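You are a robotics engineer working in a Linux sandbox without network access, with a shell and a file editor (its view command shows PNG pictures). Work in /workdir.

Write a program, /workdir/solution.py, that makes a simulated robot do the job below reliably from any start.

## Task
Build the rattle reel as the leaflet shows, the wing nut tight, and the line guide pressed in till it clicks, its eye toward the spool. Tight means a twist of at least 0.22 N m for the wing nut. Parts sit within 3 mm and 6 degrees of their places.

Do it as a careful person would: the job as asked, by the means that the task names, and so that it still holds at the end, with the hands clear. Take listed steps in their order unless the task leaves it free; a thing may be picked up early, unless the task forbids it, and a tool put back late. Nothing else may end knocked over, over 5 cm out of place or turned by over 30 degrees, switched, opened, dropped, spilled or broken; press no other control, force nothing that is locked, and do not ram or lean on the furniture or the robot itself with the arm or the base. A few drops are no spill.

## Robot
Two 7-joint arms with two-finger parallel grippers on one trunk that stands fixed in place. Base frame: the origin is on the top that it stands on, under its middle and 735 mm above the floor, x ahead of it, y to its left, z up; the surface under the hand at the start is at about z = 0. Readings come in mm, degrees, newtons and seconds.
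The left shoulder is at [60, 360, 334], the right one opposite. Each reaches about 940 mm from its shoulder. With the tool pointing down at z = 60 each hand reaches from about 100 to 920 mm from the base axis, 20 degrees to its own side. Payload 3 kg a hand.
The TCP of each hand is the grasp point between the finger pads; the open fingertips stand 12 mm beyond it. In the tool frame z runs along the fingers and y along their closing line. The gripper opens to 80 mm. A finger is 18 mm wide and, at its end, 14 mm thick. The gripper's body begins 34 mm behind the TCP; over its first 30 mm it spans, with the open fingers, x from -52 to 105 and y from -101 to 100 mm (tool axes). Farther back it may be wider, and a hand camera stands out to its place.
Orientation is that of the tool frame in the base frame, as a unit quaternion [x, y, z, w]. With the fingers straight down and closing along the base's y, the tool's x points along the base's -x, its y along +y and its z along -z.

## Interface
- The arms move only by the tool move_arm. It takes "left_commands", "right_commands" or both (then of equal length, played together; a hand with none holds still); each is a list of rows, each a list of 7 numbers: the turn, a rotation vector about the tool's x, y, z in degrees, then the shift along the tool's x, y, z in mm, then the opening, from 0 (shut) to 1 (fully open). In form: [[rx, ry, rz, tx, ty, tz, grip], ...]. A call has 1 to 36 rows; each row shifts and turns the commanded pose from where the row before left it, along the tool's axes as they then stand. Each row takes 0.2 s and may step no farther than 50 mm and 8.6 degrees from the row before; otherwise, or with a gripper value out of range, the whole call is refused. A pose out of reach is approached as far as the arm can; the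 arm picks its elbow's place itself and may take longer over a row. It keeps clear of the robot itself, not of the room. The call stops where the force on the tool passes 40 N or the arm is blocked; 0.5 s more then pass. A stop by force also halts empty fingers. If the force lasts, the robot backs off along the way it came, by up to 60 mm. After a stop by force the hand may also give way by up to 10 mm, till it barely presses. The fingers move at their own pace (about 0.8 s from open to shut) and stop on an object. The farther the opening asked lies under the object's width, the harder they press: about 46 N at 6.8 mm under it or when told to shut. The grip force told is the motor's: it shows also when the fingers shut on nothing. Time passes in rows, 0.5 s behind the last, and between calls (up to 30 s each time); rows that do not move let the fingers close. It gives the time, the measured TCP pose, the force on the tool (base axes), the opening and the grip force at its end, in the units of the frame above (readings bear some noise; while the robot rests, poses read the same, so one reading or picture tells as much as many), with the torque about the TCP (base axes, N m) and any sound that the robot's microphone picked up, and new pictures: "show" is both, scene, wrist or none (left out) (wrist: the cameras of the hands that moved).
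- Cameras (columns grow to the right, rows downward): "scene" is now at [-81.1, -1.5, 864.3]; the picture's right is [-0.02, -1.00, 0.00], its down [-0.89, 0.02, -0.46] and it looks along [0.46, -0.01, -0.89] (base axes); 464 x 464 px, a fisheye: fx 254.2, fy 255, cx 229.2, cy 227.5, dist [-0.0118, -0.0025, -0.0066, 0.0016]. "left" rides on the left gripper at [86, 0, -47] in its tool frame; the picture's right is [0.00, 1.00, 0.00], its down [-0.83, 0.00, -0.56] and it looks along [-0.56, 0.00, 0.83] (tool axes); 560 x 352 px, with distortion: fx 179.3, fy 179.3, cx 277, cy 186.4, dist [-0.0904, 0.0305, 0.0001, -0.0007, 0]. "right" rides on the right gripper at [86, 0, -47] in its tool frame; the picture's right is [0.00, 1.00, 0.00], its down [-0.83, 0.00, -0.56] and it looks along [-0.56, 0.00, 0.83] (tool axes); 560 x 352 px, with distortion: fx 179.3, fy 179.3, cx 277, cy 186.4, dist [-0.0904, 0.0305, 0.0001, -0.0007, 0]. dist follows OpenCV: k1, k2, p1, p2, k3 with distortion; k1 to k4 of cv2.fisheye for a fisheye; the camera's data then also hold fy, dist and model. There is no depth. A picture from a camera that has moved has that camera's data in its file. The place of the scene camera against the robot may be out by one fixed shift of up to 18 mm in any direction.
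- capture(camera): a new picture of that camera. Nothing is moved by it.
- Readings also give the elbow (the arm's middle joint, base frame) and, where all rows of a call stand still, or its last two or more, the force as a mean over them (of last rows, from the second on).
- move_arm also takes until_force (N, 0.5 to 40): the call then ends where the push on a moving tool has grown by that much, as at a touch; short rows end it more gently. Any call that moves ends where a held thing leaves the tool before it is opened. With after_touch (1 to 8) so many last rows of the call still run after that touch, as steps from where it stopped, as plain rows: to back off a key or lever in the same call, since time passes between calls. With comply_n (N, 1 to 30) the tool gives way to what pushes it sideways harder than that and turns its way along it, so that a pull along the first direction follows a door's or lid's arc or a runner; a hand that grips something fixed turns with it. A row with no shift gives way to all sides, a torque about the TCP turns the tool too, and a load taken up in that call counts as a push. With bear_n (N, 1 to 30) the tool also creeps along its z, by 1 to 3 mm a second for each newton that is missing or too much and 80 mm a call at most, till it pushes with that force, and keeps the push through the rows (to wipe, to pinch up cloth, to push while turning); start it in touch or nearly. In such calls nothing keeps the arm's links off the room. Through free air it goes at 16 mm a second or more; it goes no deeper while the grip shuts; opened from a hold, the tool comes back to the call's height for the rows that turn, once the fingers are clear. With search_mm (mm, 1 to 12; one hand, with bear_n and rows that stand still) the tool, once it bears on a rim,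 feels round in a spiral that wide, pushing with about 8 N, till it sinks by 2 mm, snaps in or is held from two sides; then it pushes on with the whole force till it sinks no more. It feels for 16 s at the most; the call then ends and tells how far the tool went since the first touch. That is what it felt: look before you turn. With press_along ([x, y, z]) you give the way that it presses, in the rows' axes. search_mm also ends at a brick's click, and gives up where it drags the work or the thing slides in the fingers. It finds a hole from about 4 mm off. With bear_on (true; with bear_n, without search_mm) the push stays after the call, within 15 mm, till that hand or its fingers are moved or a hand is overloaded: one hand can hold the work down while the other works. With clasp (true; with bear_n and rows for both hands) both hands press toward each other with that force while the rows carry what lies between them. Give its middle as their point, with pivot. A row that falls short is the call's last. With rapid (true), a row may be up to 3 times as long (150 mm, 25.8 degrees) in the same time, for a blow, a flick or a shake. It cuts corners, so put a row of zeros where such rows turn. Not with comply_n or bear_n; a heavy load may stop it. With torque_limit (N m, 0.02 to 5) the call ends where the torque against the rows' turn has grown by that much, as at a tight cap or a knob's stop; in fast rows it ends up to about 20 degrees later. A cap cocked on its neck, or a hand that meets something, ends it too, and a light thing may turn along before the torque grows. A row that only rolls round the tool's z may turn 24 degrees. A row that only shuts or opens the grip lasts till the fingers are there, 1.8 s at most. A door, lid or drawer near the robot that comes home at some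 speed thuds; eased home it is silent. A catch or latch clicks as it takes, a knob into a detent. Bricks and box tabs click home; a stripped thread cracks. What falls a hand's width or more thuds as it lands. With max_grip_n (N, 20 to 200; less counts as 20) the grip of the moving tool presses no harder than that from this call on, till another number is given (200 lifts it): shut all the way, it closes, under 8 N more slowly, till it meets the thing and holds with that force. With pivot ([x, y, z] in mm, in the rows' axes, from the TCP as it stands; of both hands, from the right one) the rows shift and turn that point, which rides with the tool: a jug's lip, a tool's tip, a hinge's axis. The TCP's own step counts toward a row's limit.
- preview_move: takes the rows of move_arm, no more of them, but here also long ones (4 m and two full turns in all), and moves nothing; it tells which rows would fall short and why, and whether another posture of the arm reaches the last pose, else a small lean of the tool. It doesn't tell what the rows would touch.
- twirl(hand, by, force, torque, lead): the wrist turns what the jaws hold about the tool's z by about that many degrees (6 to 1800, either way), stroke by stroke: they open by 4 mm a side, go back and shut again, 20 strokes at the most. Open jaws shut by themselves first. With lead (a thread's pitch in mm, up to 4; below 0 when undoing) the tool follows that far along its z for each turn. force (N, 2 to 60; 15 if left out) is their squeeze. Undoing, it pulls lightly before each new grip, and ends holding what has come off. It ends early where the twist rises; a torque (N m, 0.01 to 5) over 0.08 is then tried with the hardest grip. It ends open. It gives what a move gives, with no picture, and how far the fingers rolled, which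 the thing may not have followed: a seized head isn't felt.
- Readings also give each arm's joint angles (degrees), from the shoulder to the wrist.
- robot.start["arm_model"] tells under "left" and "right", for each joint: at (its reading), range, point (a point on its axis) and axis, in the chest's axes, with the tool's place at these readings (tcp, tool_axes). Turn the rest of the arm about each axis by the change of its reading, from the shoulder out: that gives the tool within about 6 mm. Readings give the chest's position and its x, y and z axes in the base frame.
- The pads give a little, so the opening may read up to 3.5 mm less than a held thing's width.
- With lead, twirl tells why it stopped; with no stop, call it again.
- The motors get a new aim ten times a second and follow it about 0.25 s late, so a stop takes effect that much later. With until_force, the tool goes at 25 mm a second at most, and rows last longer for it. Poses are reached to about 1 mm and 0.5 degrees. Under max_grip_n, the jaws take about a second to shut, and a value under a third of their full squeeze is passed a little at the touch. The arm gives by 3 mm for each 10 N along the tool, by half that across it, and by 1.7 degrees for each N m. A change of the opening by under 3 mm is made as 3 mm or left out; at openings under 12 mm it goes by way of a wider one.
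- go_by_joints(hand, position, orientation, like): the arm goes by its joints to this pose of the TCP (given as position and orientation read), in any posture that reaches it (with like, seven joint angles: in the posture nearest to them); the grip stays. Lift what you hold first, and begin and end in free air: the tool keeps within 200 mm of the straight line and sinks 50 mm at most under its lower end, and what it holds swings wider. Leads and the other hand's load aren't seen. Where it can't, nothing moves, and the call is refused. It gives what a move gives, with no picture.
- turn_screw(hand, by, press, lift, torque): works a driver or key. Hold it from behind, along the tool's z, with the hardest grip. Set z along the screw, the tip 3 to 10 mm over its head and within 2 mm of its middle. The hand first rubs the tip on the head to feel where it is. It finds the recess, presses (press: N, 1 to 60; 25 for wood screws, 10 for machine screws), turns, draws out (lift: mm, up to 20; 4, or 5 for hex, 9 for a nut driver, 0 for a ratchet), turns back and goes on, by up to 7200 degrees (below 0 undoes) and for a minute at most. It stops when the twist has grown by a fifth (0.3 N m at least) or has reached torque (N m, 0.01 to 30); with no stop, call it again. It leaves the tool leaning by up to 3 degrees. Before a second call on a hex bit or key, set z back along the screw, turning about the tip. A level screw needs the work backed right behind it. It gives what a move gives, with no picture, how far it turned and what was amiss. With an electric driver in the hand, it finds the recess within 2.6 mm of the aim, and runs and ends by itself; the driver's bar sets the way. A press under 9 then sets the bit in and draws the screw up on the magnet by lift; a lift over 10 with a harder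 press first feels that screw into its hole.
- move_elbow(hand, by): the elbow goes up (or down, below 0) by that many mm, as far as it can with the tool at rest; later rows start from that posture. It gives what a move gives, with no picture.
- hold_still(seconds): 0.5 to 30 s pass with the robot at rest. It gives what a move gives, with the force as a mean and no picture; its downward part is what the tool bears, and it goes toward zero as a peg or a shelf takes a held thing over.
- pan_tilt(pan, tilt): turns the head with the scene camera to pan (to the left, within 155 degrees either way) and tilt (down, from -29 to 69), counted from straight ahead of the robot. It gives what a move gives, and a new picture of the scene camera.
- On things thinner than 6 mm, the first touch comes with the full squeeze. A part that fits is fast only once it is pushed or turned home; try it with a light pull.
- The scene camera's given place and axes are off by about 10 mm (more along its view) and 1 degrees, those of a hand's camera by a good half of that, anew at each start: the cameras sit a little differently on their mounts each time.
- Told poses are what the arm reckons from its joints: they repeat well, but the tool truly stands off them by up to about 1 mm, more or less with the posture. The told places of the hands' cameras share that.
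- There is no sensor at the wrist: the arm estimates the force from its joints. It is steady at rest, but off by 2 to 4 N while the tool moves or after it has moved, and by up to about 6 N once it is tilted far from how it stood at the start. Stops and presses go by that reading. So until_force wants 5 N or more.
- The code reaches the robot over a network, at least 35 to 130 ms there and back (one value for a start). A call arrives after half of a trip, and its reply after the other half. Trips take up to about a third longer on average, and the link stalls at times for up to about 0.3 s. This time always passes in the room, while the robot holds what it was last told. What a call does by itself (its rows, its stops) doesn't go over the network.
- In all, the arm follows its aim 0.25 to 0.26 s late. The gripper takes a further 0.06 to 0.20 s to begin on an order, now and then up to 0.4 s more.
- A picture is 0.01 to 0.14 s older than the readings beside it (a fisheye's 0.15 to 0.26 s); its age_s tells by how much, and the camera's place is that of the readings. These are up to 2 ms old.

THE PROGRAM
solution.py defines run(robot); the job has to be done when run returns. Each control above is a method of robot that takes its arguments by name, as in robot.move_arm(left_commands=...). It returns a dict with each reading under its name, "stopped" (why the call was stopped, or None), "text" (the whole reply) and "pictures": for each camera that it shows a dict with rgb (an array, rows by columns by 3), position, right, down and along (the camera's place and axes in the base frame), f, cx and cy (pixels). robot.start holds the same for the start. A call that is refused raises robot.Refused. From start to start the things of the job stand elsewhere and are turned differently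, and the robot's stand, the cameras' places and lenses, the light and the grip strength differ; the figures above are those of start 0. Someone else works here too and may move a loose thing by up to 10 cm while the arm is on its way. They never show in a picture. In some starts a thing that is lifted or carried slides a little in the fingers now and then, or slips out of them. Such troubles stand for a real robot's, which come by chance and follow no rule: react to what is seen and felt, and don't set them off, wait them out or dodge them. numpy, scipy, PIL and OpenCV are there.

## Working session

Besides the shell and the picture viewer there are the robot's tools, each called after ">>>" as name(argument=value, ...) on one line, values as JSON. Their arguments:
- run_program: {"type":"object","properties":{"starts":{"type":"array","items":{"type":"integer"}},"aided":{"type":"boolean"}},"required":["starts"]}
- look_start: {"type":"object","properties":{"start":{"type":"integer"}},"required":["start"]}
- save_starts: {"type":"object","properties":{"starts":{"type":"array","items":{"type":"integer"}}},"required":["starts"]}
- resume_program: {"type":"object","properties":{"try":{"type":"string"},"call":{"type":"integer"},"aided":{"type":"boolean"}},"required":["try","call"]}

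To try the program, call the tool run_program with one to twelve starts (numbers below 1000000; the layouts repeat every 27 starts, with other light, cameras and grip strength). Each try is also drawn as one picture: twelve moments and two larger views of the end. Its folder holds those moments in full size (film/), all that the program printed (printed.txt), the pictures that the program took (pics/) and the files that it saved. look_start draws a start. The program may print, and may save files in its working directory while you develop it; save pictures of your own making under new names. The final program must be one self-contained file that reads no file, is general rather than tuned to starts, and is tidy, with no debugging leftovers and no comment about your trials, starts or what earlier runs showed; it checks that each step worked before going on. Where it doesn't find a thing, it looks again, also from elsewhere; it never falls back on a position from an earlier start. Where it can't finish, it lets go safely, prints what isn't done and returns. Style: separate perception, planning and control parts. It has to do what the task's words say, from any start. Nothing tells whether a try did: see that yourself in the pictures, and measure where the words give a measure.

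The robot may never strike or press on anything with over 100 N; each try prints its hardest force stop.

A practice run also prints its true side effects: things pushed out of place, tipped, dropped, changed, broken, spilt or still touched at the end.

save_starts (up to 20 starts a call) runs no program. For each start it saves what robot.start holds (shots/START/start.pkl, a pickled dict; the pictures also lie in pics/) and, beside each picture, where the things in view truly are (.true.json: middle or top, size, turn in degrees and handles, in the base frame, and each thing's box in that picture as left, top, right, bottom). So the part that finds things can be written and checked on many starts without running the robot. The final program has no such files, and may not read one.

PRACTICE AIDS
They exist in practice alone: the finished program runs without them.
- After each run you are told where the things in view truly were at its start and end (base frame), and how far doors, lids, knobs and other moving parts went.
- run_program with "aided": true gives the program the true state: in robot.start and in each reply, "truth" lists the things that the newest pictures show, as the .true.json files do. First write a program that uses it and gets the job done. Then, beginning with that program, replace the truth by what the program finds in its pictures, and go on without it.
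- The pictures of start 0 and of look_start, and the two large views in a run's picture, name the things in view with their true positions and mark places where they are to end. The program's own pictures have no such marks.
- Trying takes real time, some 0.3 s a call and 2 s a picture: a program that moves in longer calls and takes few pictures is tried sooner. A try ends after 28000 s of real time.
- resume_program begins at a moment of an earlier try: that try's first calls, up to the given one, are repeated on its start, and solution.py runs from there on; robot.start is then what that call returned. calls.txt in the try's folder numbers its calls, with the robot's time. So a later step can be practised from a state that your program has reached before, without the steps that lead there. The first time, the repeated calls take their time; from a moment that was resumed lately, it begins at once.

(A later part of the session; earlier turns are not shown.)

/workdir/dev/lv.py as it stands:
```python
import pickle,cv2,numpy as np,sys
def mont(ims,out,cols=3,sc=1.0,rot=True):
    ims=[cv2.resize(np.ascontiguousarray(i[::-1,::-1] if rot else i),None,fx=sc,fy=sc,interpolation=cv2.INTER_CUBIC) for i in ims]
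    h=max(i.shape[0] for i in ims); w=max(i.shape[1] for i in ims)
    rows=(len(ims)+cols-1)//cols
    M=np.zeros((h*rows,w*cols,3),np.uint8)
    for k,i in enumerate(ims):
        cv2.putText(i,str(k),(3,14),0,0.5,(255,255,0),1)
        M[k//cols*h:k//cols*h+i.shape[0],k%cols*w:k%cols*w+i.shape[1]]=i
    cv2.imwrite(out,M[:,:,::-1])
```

View /tmp/a.png

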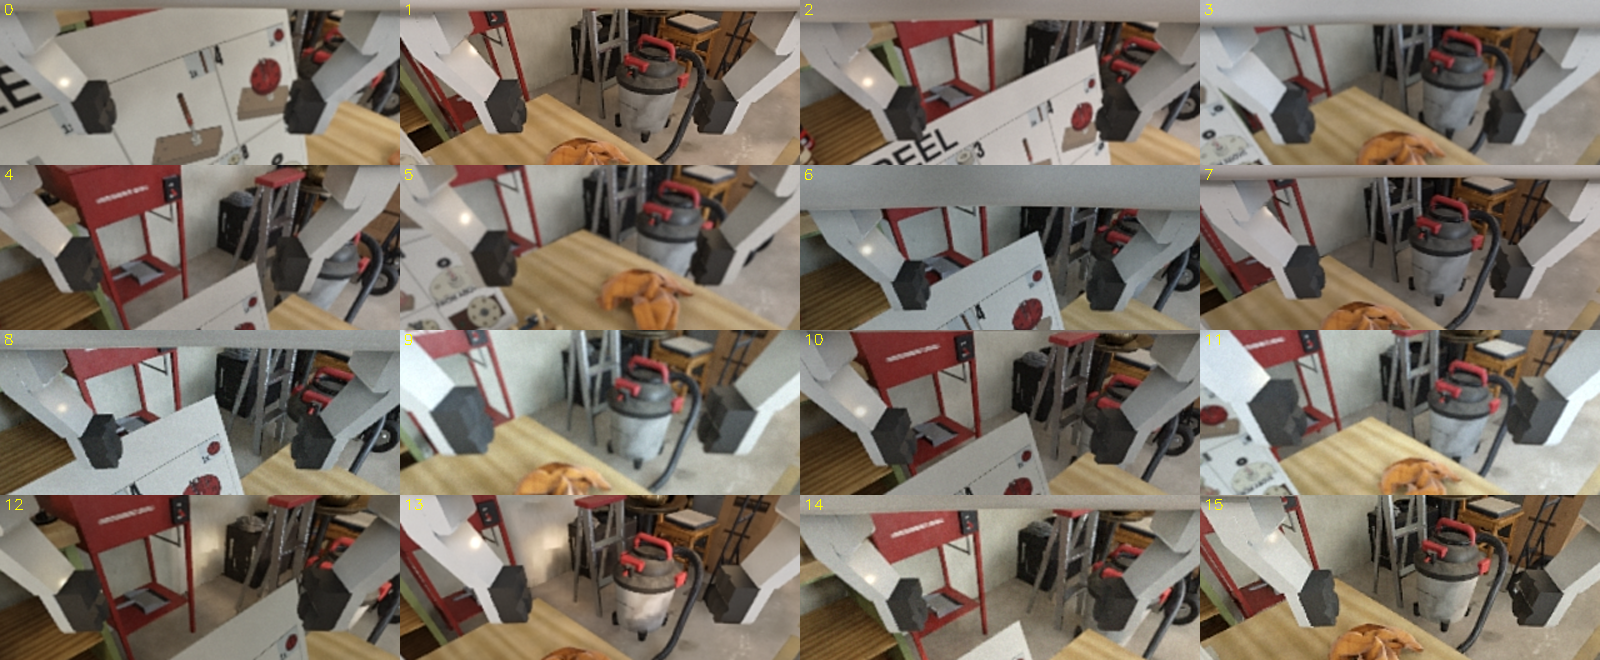

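>>> run_program(starts=[0])

```text
start 0: the program ran to its end; ended at 139 s after 116 calls; force stops 0; side effects: none; picture: runs/006_start0/film.png
truly, at the start (base frame, mm): spool bushing middle [377.0, -111.0, 47.0], turned -45.0 degrees; red spool half middle [176.0, -250.0, 31.0], turned -33.0 degrees; cream spool half middle [238.0, 26.0, 24.0], turned -45.0 degrees; reel bell middle [479.0, -337.0, 21.0], turned 136.0 degrees; reel bell middle [469.0, -466.0, 9.0], turned -80.0 degrees; reel bell middle [635.0, -277.0, 9.0], turned -77.0 degrees; spool rung middle [451.0, -249.0, 42.0], turned -45.0 degrees; spool rung middle [487.0, -284.0, 42.0], turned -45.0 degrees; spool rung middle [522.0, -320.0, 42.0], turned -45.0 degrees; spool rung middle [490.0, -210.0, 42.0], turned -45.0 degrees; spool rung middle [525.0, -245.0, 42.0], turned -45.0 degrees; spool rung middle [561.0, -281.0, 42.0], turned -45.0 degrees; drag washer middle [419.0, -153.0, 22.0], turned -45.0 degrees; wing nut middle [497.0, -428.0, 10.0], turned 123.0 degrees; line guide middle [430.0, -411.0, 49.0], turned -45.0 degrees; reel leaflet middle [503.0, 30.0, 133.0], turned -47.0 degrees
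truly, at the end (base frame, mm): spool spacer middle [93.0, -107.0, 18.0], turned 54.0 degrees; spool bushing middle [377.0, -111.0, 47.0], turned -45.0 degrees; red spool half middle [176.0, -250.0, 31.0], turned -33.0 degrees; cream spool half middle [238.0, 26.0, 24.0], turned -45.0 degrees; reel bell middle [479.0, -337.0, 21.0], turned 136.0 degrees; reel bell middle [635.0, -277.0, 9.0], turned -77.0 degrees; spool rung middle [451.0, -249.0, 42.0], turned -45.0 degrees; spool rung middle [487.0, -284.0, 42.0], turned -45.0 degrees; spool rung middle [522.0, -320.0, 42.0], turned -45.0 degrees; spool rung middle [490.0, -210.0, 42.0], turned -45.0 degrees; spool rung middle [525.0, -245.0, 42.0], turned -45.0 degrees; spool rung middle [561.0, -281.0, 42.0], turned -45.0 degrees; drag washer middle [419.0, -153.0, 22.0], turned -45.0 degrees; wing nut middle [497.0, -428.0, 10.0], turned 123.0 degrees; line guide middle [430.0, -411.0, 49.0], turned -45.0 degrees; reel leaflet middle [503.0, 30.0, 133.0], turned -47.0 degrees
.11 -0.13] None [-69.9, 10.9, 61.0, 155.2, -26.6, 21.4, -29.4] [1.4, -0.6, -0.1]
right go [ 430. -411.  150.] err [-0.7  0.3 -0.3] [-0.32 -0.13 -0.03] None [-64.7, -16.4, 62.6, 159.7, 29.2, 31.6, -73.6] [-0.1, 0.0, -0.3]
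right go [ 522. -320.  150.] err [ 0.2 -0.7 -0.4] [ 0.    0.   -0.03] None [-102.3, -14.5, 109.8, 143.5, 24.9, 34.0, -57.9] [-0.4, -1.7, 1.2]
right go [ 550.3 -291.7   90. ] err [ 0.52 -0.08  0.7 ] [0.   0.   0.08] None [-117.9, -28.1, 130.0, 135.5, 41.8, 32.7, -66.2] [1.0, -1.4, -1.1]
right go [ 522. -320.  150.] err [-1.   1.  -0.5] [ 0.15 -0.06 -0.03] None [-102.3, -14.0, 110.0, 143.8, 24.2, 33.5, -57.3] [0.2, -1.3, -1.3]
right go [ 522. -320.  150.] err [-0.4 -0.1 -0.8] [ 0.09  0.21 -0.33] None [-118.4, -7.9, 124.7, 144.4, 12.4, 31.5, -139.2] [1.9, -0.6, -1.8]
right go [ 493.7 -291.7   90. ] err [ 0.08 -0.78  0.5 ] [-0.11  0.04  0.13] None [-121.4, -16.3, 135.3, 147.4, 29.3, 23.7, -147.0] [0.2, -2.0, 0.0]
right go [ 522. -320.  150.] err [0.6 0.1 0. ] [-0.34 -0.23  0.03] None [-118.1, -8.2, 124.5, 143.9, 12.6, 32.4, -139.1] [1.8, -0.5, 0.2]
right go [ 415.9 -425.1  150. ] err [ 0.14 -0.06 -0.9 ] [ 0.28 -0.38 -0.03] None [-142.5, 15.9, 126.2, 162.3, -26.3, 29.5, -36.9] [2.3, -1.2, 0.2]
right go [ 415.9 -425.1   65. ] err [-0.66  0.74 -0.1 ] [-0.23 -0.34 -0.18] None [-137.8, -12.5, 136.8, 159.8, 39.3, 14.0, -83.9] [1.3, -1.3, -0.6]
right go [ 415.9 -425.1  150. ] err [0.54 0.14 0.1 ] [0.08 0.41 0.23] None [-134.9, 19.0, 117.8, 161.2, -33.3, 32.6, -31.5] [1.5, -1.0, -0.1]
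right go [ 444.1 -425.1  150. ] err [-0.24 -0.46 -0.2 ] [ 0.11 -0.04 -0.08] None [-114.6, 28.7, 97.2, 154.8, -48.0, 39.7, -111.0] [1.5, -1.7, -0.4]
right go [ 444.1 -425.1   65. ] err [-0.14  0.04  0.1 ] [ 0.11 -0.04  0.03] None [-83.3, 28.3, 61.3, 151.7, -62.5, 27.9, -100.6] [1.2, -1.4, 0.9]
right go [ 444.1 -425.1  150. ] err [-0.04  1.14  0.3 ] [-0.11  0.04  0.03] None [-115.0, 27.2, 98.1, 155.0, -46.3, 38.9, -111.7] [1.8, -0.2, -0.7]
right go [ 480. -400.  330.] err [ 0.2 -0.6  0.2] [0.02 0.1  0.08] None [-122.8, 46.8, 112.2, 139.0, -8.4, 64.3, -87.7] [1.2, -2.5, -0.6]
left go [ 480. -180.  280.] err [1.2 0.  0.4] [-0.11  0.23 -0.11] None [34.1, 28.3, 22.0, 88.7, -11.2, 65.4, 58.6] [-1.7, 1.4, 1.3]
left go [ 480. -180.  280.] err [-0.5  0.2  0.1] [-0.16 -0.    0.16] None [23.9, 30.7, 35.2, 89.2, -19.0, 66.0, -27.0] [-0.7, 0.8, 1.2]
left go [ 480. -180.  280.] err [-0.4  0.6  0. ] [-0.34  0.11  0.23] None [12.7, 36.3, 50.7, 88.9, -29.4, 68.5, -111.5] [-0.7, 1.2, 0.7]
```

```bash
cd /workdir/dev; python3 - <<'E'
from lv import *
L=pickle.load(open('../runs/006_start0/views.pkl','rb'))
print([(i,v['tag']) for i,v in enumerate(L)])
mont([L[i]['pic']['rgb'] for i in [0,3,5,6,7,8,9,10,11,12,13,14]],'/tmp/a.png')
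mont([L[i]['pic']['rgb'] for i in [15,16,17,18,19,20,21,22,24,25,26,27,28,29]],'/tmp/b.png')
E
```

```text
[(0, 'cream'), (1, 'cream'), (2, 'cream'), (3, 'spacer'), (4, 'spacer'), (5, 'red'), (6, 'red'), (7, 'red'), (8, 'red'), (9, 'axle'), (10, 'axle'), (11, 'axle'), (12, 'bush'), (13, 'washer'), (14, 'hole'), (15, 'bell'), (16, 'bell'), (17, 'nut'), (18, 'nut'), (19, 'nut'), (20, 'guide'), (21, 'guide'), (22, 'rung'), (23, 'rung'), (24, 'guide'), (25, 'guide'), (26, 'gripper'), (27, 'gripper'), (28, 'gripper'), (29, 'gripper')]
```

View /tmp/a.png

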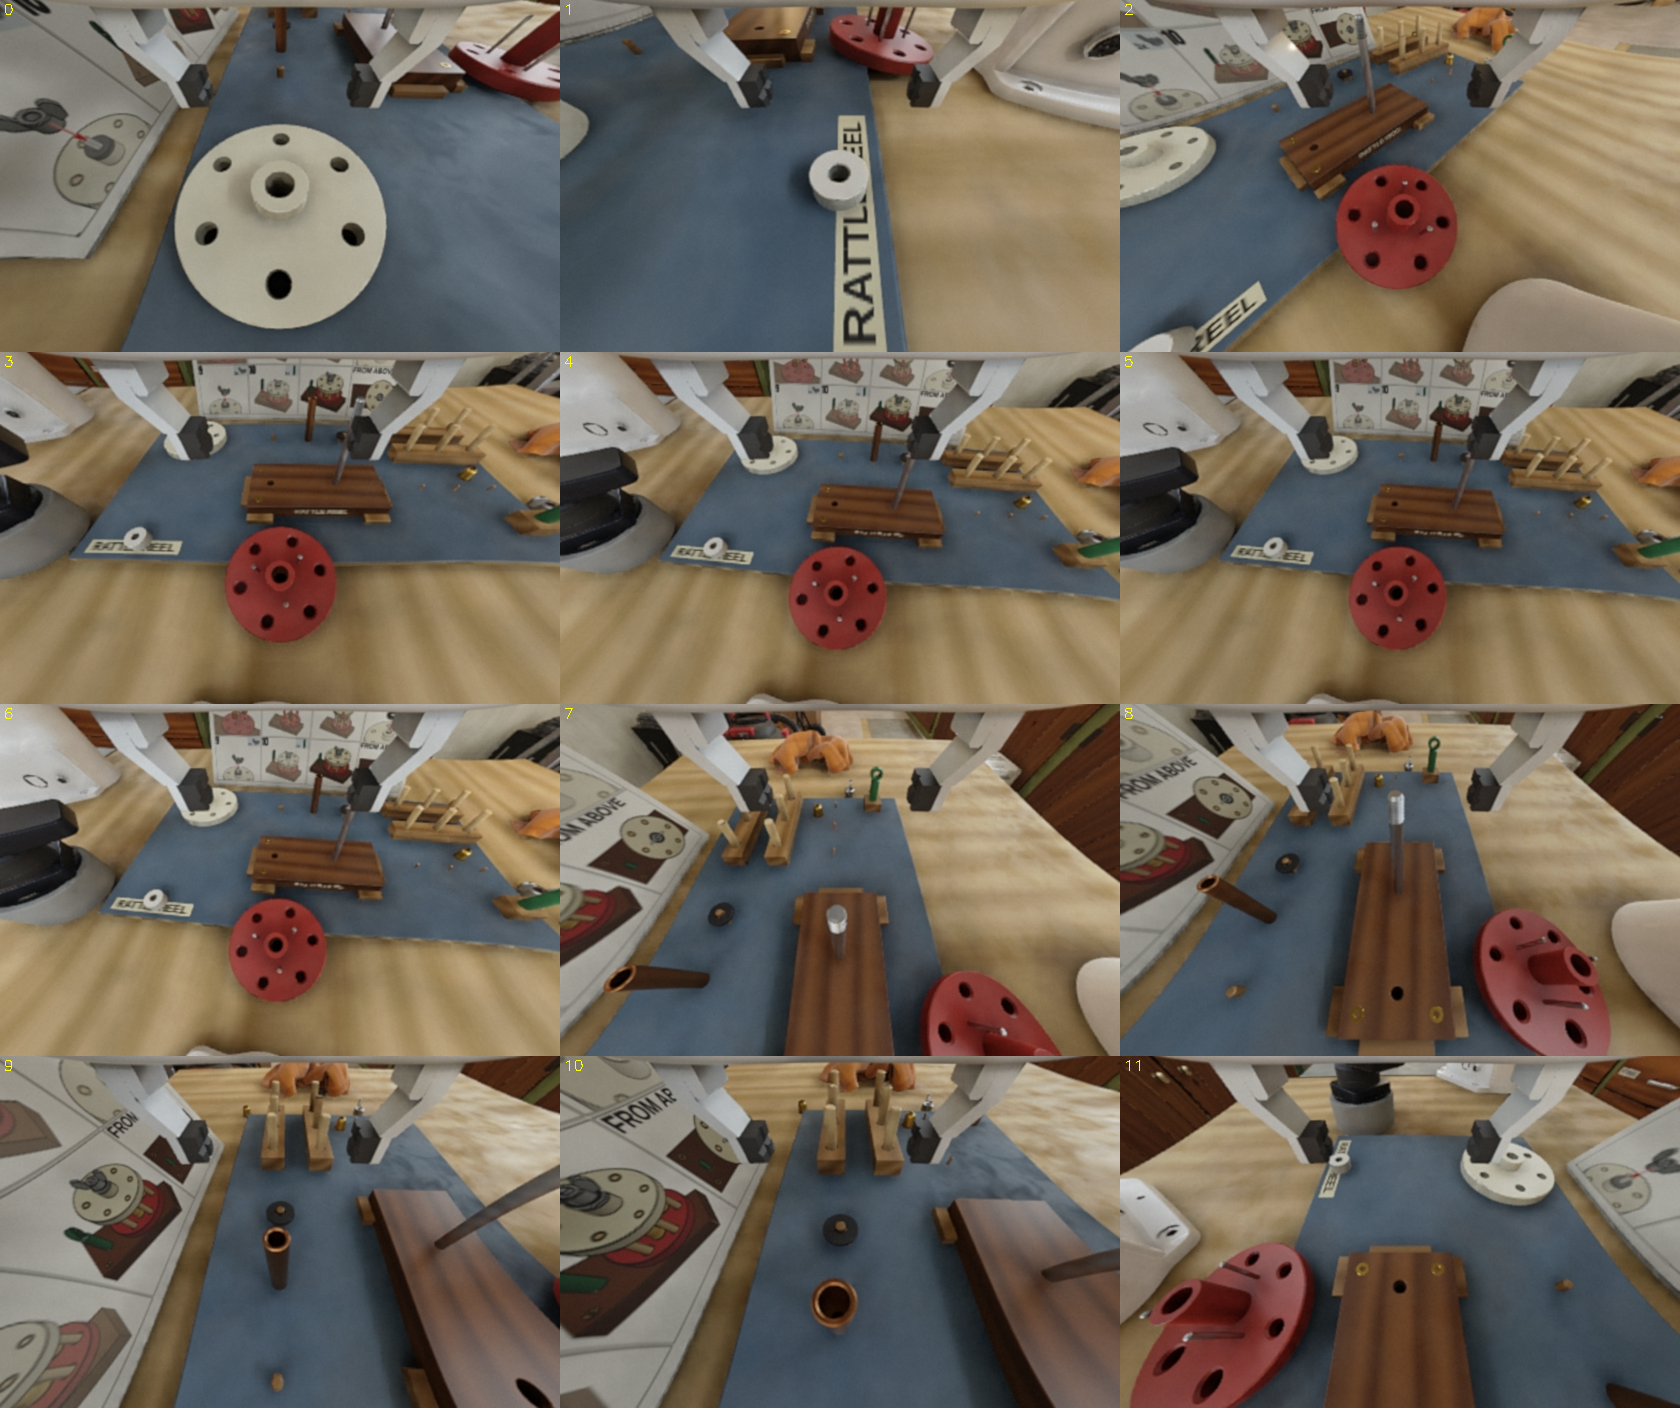

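View /tmp/b.png

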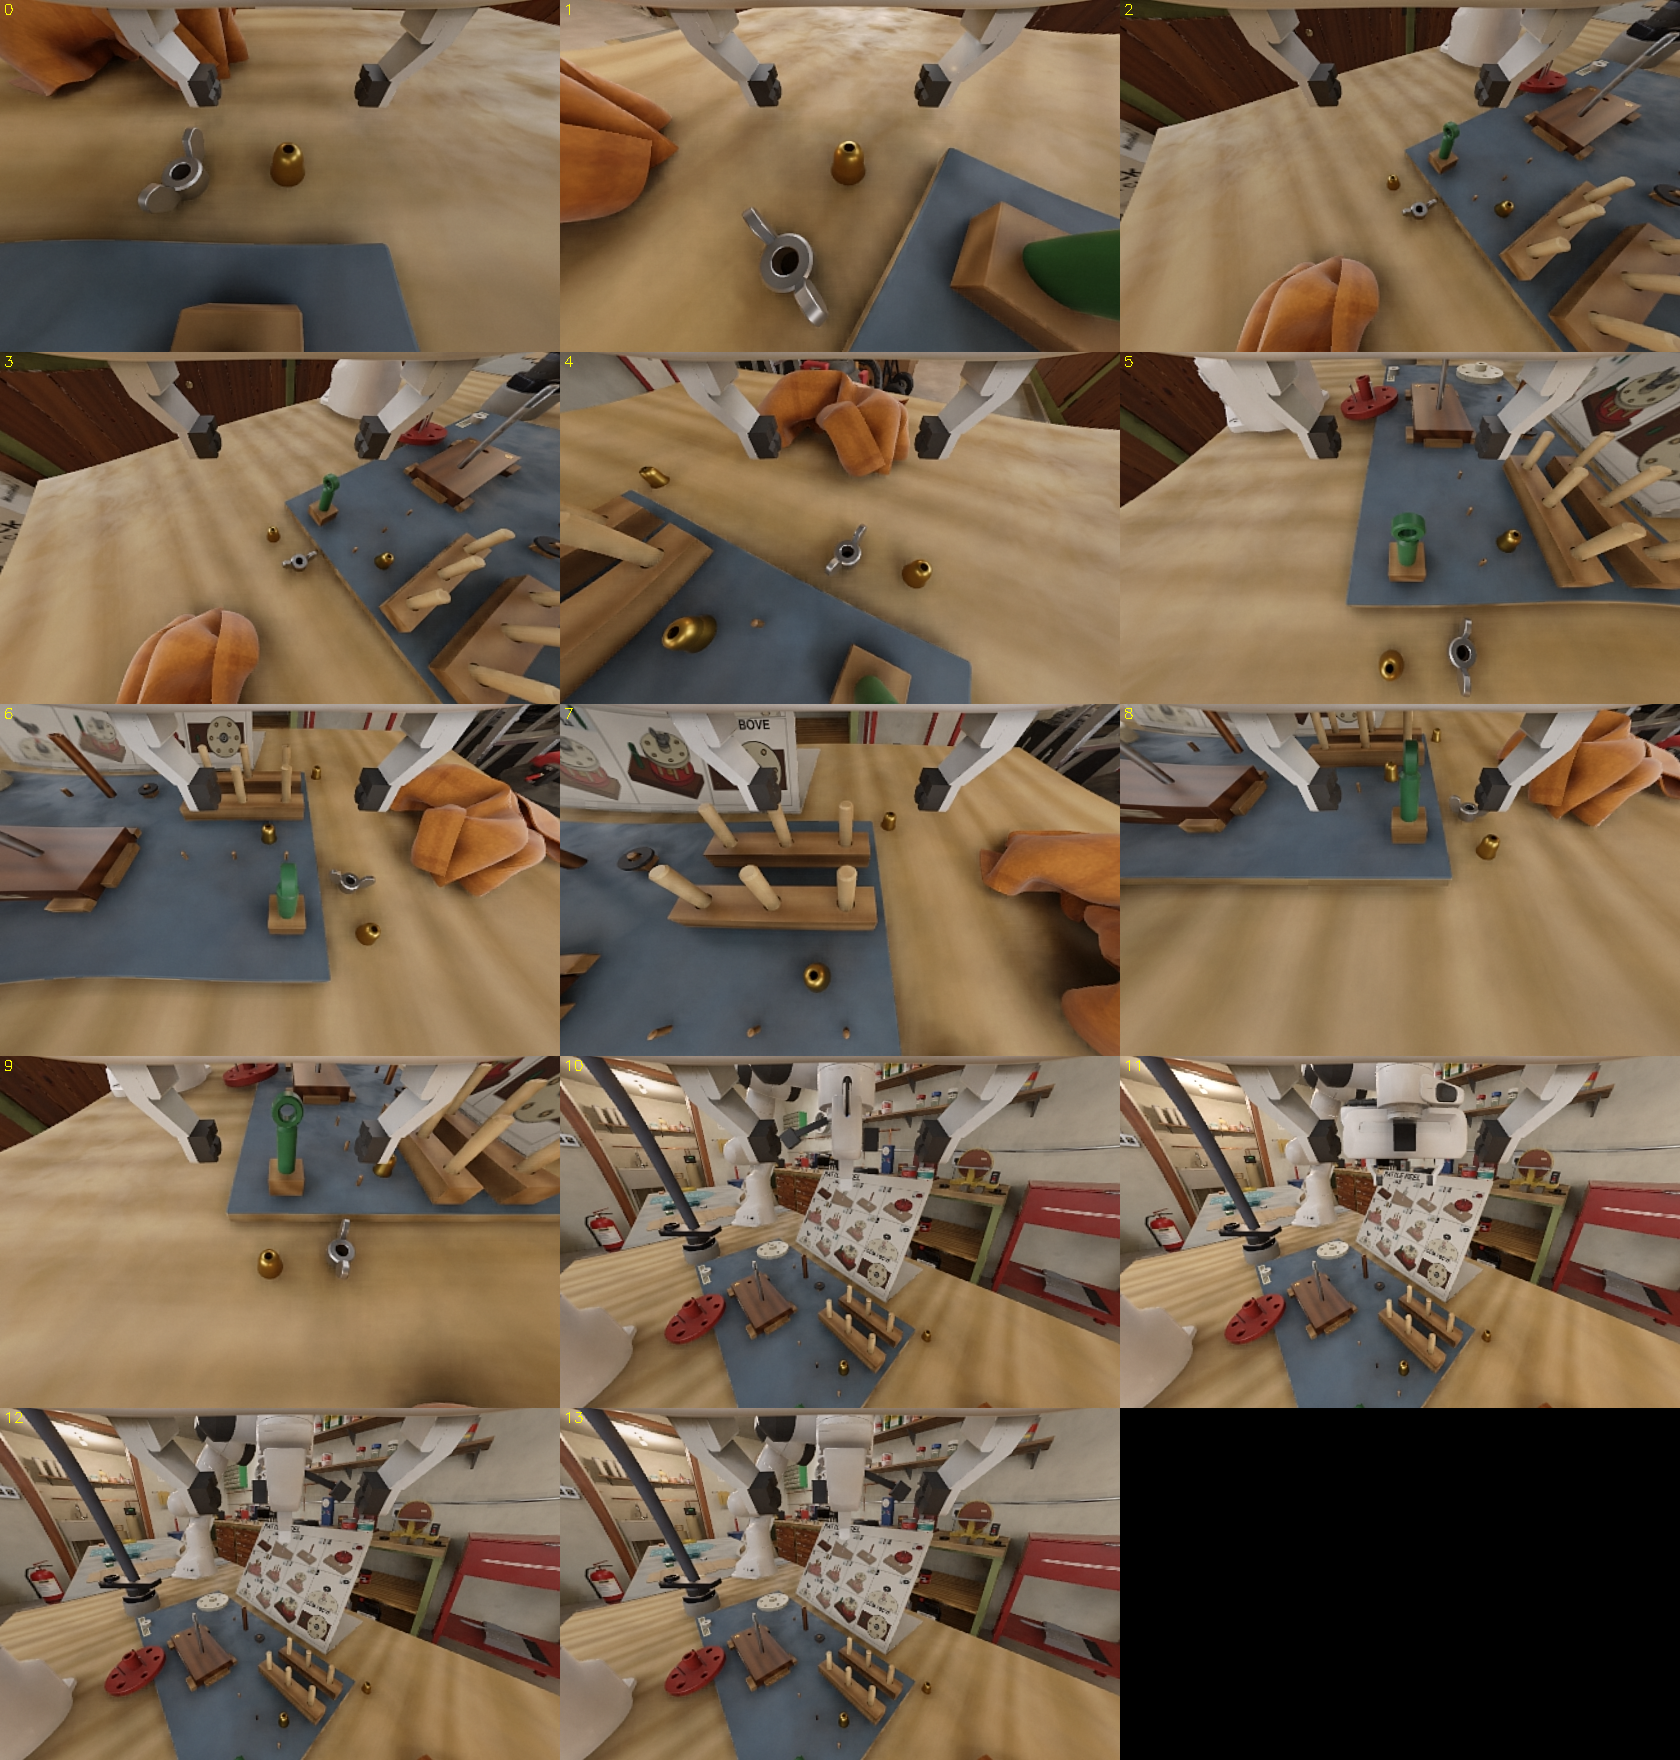

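```bash
cd /workdir/dev; python3 - <<'E'
from lv import *
L=pickle.load(open('../runs/006_start0/views.pkl','rb'))
mont([L[26]['pic']['rgb'][210:352,200:360],L[27]['pic']['rgb'][210:352,200:360],L[28]['pic']['rgb'][210:352,200:360],L[15]['pic']['rgb'][130:230,250:430],L[25]['pic']['rgb'][200:330,220:340],L[16]['pic']['rgb'][10:220,240:390]],'/tmp/a.png',3,3.5)
E
cat > ba.py <<'E'
import pickle,cv2,numpy as np,sys
from scipy.spatial.transform import Rotation as Rot
from scipy.optimize import least_squares
from scipy.sparse import lil_matrix
a=np.radians(34.2); MR=np.array([[0,-np.cos(a),-np.sin(a)],[1,0,0],[0,-np.sin(a),np.cos(a)]]); MP=np.array([85.7,0,-47.6])
hand=sys.argv[1]; mode=sys.argv[2]
L=[v for f in ['005','006'] for v in pickle.load(open(f'../runs/{f}_start0/views.pkl','rb')) if v['h']==hand and v['tag'] not in('finger','gripper')]
c=L[0]['pic']; K=np.array([[c['f'],0,c['cx']],[0,c['fy'],c['cy']],[0,0,1]]); D=np.array(c['dist'],float)
def pose(v):
    c=v['pic']; Rc=np.array([c['right'],c['down'],c['along']]).T; u,_,vt=np.linalg.svd(Rc); R=u@vt@MR.T
    return (np.array(c['position'])-R@MP if mode=='cam' else v['pose'][0]),R
keep=[]
for v in L:
    if all(np.linalg.norm(pose(v)[0]-pose(w)[0])+np.abs(pose(v)[1]-pose(w)[1]).sum()*50>5 for w in keep): keep.append(v)
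L=keep; P=[pose(v) for v in L]
sift=cv2.SIFT_create(contrastThreshold=0.015,enable_precise_upscale=True); F=[]
for v in L:
    m=np.full((352,560),255,np.uint8); m[240:]=0
    k,d=sift.detectAndCompute(cv2.cvtColor(v['pic']['rgb'],cv2.COLOR_RGB2GRAY),m)
    px=np.array([q.pt for q in k]); n=cv2.undistortPointsIter(px[:,None],K,D,None,None,(3,50,1e-9))[:,0]
    F.append((px,np.c_[n,np.ones(len(n))],d))
M=[]
for i in range(len(L)):
    for j in range(i):
        for m,n in cv2.BFMatcher().knnMatch(F[i][2],F[j][2],2):
            if m.distance<0.65*n.distance: M.append((i,j,m.queryIdx,m.trainIdx))
M=np.array(M); A=np.array([F[i][1][k] for i,k in M[:,[0,2]]]); B=np.array([F[i][1][k] for i,k in M[:,[1,3]]])
A/=np.linalg.norm(A,axis=1)[:,None];B/=np.linalg.norm(B,axis=1)[:,None]
Pp=np.array([p for p,R in P]); PR=np.array([R for p,R in P]); n=len(L)
def res(x,sel,full=False):
    Rm=MR@Rot.from_rotvec(x[3:6]/100).as_matrix(); d=x[6:].reshape(n,6)
    Rt=Rot.from_rotvec(d[:,3:]/500).as_matrix()@PR
    C=Pp+d[:,:3]+Rt@(MP+x[:3]); R=Rt@Rm
    a=np.einsum('nij,nj->ni',R[M[sel,0]],A[sel]); b=np.einsum('nij,nj->ni',R[M[sel,1]],B[sel]); t=C[M[sel,0]]-C[M[sel,1]]
    e=(np.cross(a,b)*t).sum(1)/np.sqrt((np.cross(a,t)**2).sum(1)+(np.cross(b,t)**2).sum(1))*179
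    return e if full else np.r_[e/0.3,d.ravel()/SIG]
x=np.zeros(6+6*n); al=np.ones(len(M),bool)
for th,SIG in [(10,.01),(3,.05),(1.5,.5),(1,.5)]:
    sel=np.abs(res(x,al,True))<th
    x=least_squares(res,x,args=(sel,),loss='soft_l1',max_nfev=15).x
    print(th,sel.sum(),len(M),np.median(np.abs(res(x,sel,True))).round(3),x[:3].round(2),np.degrees(x[3:6]/100).round(2),x[6:].reshape(n,6).std(0).round(2))
if len(sys.argv)>3:
    for v,d,p in zip(L,x[6:].reshape(n,6),P): print(v['tag'],d.round(2),(v['pose'][0]-p[0]).round(2),np.round(v['q']))
E
for h in left right; do for m in cam tcp; do echo $h $m; python3 ba.py $h $m; done; done; python3 ba.py left cam v | tail -24
```

```text
left cam
10 2009 2938 0.308 [ 1.98 -2.17 -4.02] [-0.32  0.34 -0.34] [0. 0. 0. 0. 0. 0.]
3 1777 2938 0.23 [ 2.26 -2.26 -3.66] [-0.41  0.35 -0.32] [0.09 0.05 0.05 0.01 0.01 0.01]
1.5 1661 2938 0.187 [ 2.56 -2.14 -3.59] [-0.49  0.3  -0.29] [0.26 0.24 0.34 0.29 0.29 0.44]
1 1575 2938 0.169 [ 2.64 -2.18 -3.4 ] [-0.52  0.31 -0.27] [0.26 0.24 0.34 0.25 0.31 0.4 ]
left tcp
10 2008 2938 0.312 [ 2.27 -2.38 -4.03] [-0.4   0.35 -0.28] [0.02 0.   0.   0.   0.   0.  ]
3 1778 2938 0.232 [ 2.55 -2.4  -3.59] [-0.49  0.36 -0.29] [0.06 0.08 0.04 0.01 0.01 0.01]
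1.5 1664 2938 0.188 [ 2.72 -2.22 -3.43] [-0.53  0.3  -0.28] [0.3  0.2  0.32 0.26 0.31 0.43]
1 1572 2938 0.168 [ 2.69 -2.22 -3.37] [-0.54  0.3  -0.26] [0.28 0.2  0.32 0.22 0.31 0.41]
right cam
10 1026 1486 0.304 [ 3.2   2.74 -0.8 ] [-0.4   0.22 -0.29] [0. 0. 0. 0. 0. 0.]
3 924 1486 0.248 [3.63 2.7  5.44] [-0.49  0.24 -0.28] [0.02 0.02 0.01 0.01 0.   0.  ]
1.5 846 1486 0.185 [ 3.75  2.78 13.86] [-0.48  0.21 -0.27] [0.28 0.34 0.27 0.21 0.26 0.32]
1 799 1486 0.163 [ 3.71  2.77 20.06] [-0.46  0.22 -0.28] [0.32 0.39 0.25 0.18 0.25 0.26]
right tcp
10 1027 1486 0.324 [  3.33   2.82 -22.95] [-0.42  0.2  -0.3 ] [0. 0. 0. 0. 0. 0.]
3 924 1486 0.253 [  3.65   2.74 -18.23] [-0.5   0.24 -0.28] [0.03 0.03 0.02 0.   0.01 0.  ]
1.5 845 1486 0.188 [  3.72   2.69 -21.97] [-0.47  0.24 -0.29] [0.33 0.38 0.31 0.24 0.33 0.28]
1 802 1486 0.169 [  3.66   2.7  -22.47] [-0.44  0.26 -0.32] [0.33 0.43 0.3  0.19 0.33 0.25]
cal [ 0.1   0.06  0.55 -0.38  0.26  0.  ] [-0.53 -0.36 -0.49] [ 58.  20.  11. 118.  -5.  43.  72.]
cal [-0.1   0.23  0.42 -0.06 -0.06 -0.11] [-0.41  0.04 -0.18] [ 66.  20.   3. 118.  -2.  42. 110.]
cal [ 0.24  0.29 -0.53 -0.64 -0.26  0.3 ] [-0.11 -0.31 -0.49] [ 46.  21.  24. 118. -12.  44. -13.]
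cal [ 0.26  0.13 -0.36 -0.14 -0.08  0.38] [-0.34 -0.37 -0.76] [ 39.  23.  31. 118. -17.  44. -55.]
cal [-0.01  0.25 -0.22  0.19  0.02  1.51] [-0.37 -0.27 -0.65] [ 33.  24.  37. 117. -21.  45. -98.]
cal [ 0.07 -0.24  0.67  0.3   0.   -0.21] [-0.45 -0.18 -0.29] [  25.   27.   46.  117.  -27.   47. -139.]
cal [ 0.53 -0.2   0.1   0.24  0.04 -0.17] [-0.29 -0.39 -0.67] [ 48.  25.  26. 111. -29.  57. -44.]
cal [-0.01 -0.09 -0.44  0.63 -0.36 -0.34] [-0.53 -0.06 -0.63] [ 36.  18.  31. 131.  -3.  15. -23.]
cal [ 0.26  0.14  0.68 -0.13  0.21 -0.26] [-0.36  0.04 -0.25] [52. 44. 17. 72. -3. 88. 22.]
cal [ 0.52  0.52  0.07  0.01 -0.1  -0.1 ] [-0.25 -0.1  -0.47] [ 49.  23.  20. 107.   2.  75.  23.]
cal [-0.16 -0.44 -0.14  0.29 -1.19 -0.79] [-0.43 -0.3  -0.4 ] [ 45.  11.  20. 129.   5.  65.  18.]
cream [-0.38  0.07 -0.59 -0.05  0.08  0.02] [-0.46 -0.58 -0.58] [ 50.  16.   8. 150.  -9.  14.  22.]
cream [-0.12  0.04 -0.17 -0.08  0.49  0.13] [-0.05 -0.14 -0.51] [ 47.  14.  17. 155. -22.  12. -50.]
cream [-0.27  0.04 -0.06  0.13 -0.41  0.06] [-0.7  -0.12 -0.45] [  47.   10.   16.  164.  -22.    8. -117.]
spacer [ 0.26 -0.09  0.01 -0.02 -0.03 -0.02] [-0.51 -0.56 -0.32] [ 69.  28.  11. 134. -15.  20.  48.]
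spacer [ 0.3  -0.06  0.07  0.08 -0.06  0.09] [-0.79 -0.38 -0.05] [ 73.  24.   5. 140.  -9.  16.  86.]
red [ 0.34 -0.12  0.34  0.17 -0.01 -0.06] [-0.6  -0.4  -0.32] [ 52.  33.  24. 109. -21.  42.  89.]
red [-0.12 -0.1   0.28 -0.03 -0.09  0.02] [-0.76 -0.05 -0.17] [ 80.  24.  -5. 117.   3.  39. 119.]
red [-0.35  0.08  0.25  0.14 -0.17 -0.15] [-0.66 -0.25 -0.14] [ 91.  21. -16. 117.   8.  43. 119.]
axle [-0.26 -0.2   0.07 -0.17  0.35 -0.27] [-0.54 -0.41 -0.39] [63. 36.  2. 96. -2. 49. 21.]
axle [-0.33  0.09  0.1  -0.03 -0.01  0.13] [-0.5  -0.15  0.04] [ 64.  31.   3. 108.  -2.  42.  23.]
bush [-0.29 -0.15 -0.31 -0.   -0.01  0.24] [-0.28 -0.4  -0.2 ] [ 54.  30.   1. 112.  -1.  37.  11.]
washer [-0.16 -0.62 -0.35  0.35  0.29  0.6 ] [-0.17 -0.69  0.05] [ 54.  37.   0. 105.  -0.  38.  10.]
hole [-0.14  0.35 -0.04 -0.25  0.21 -0.33] [-0.54 -0.21 -0.26] [  42.   19.   28.  137.  -19.   28. -139.]
```

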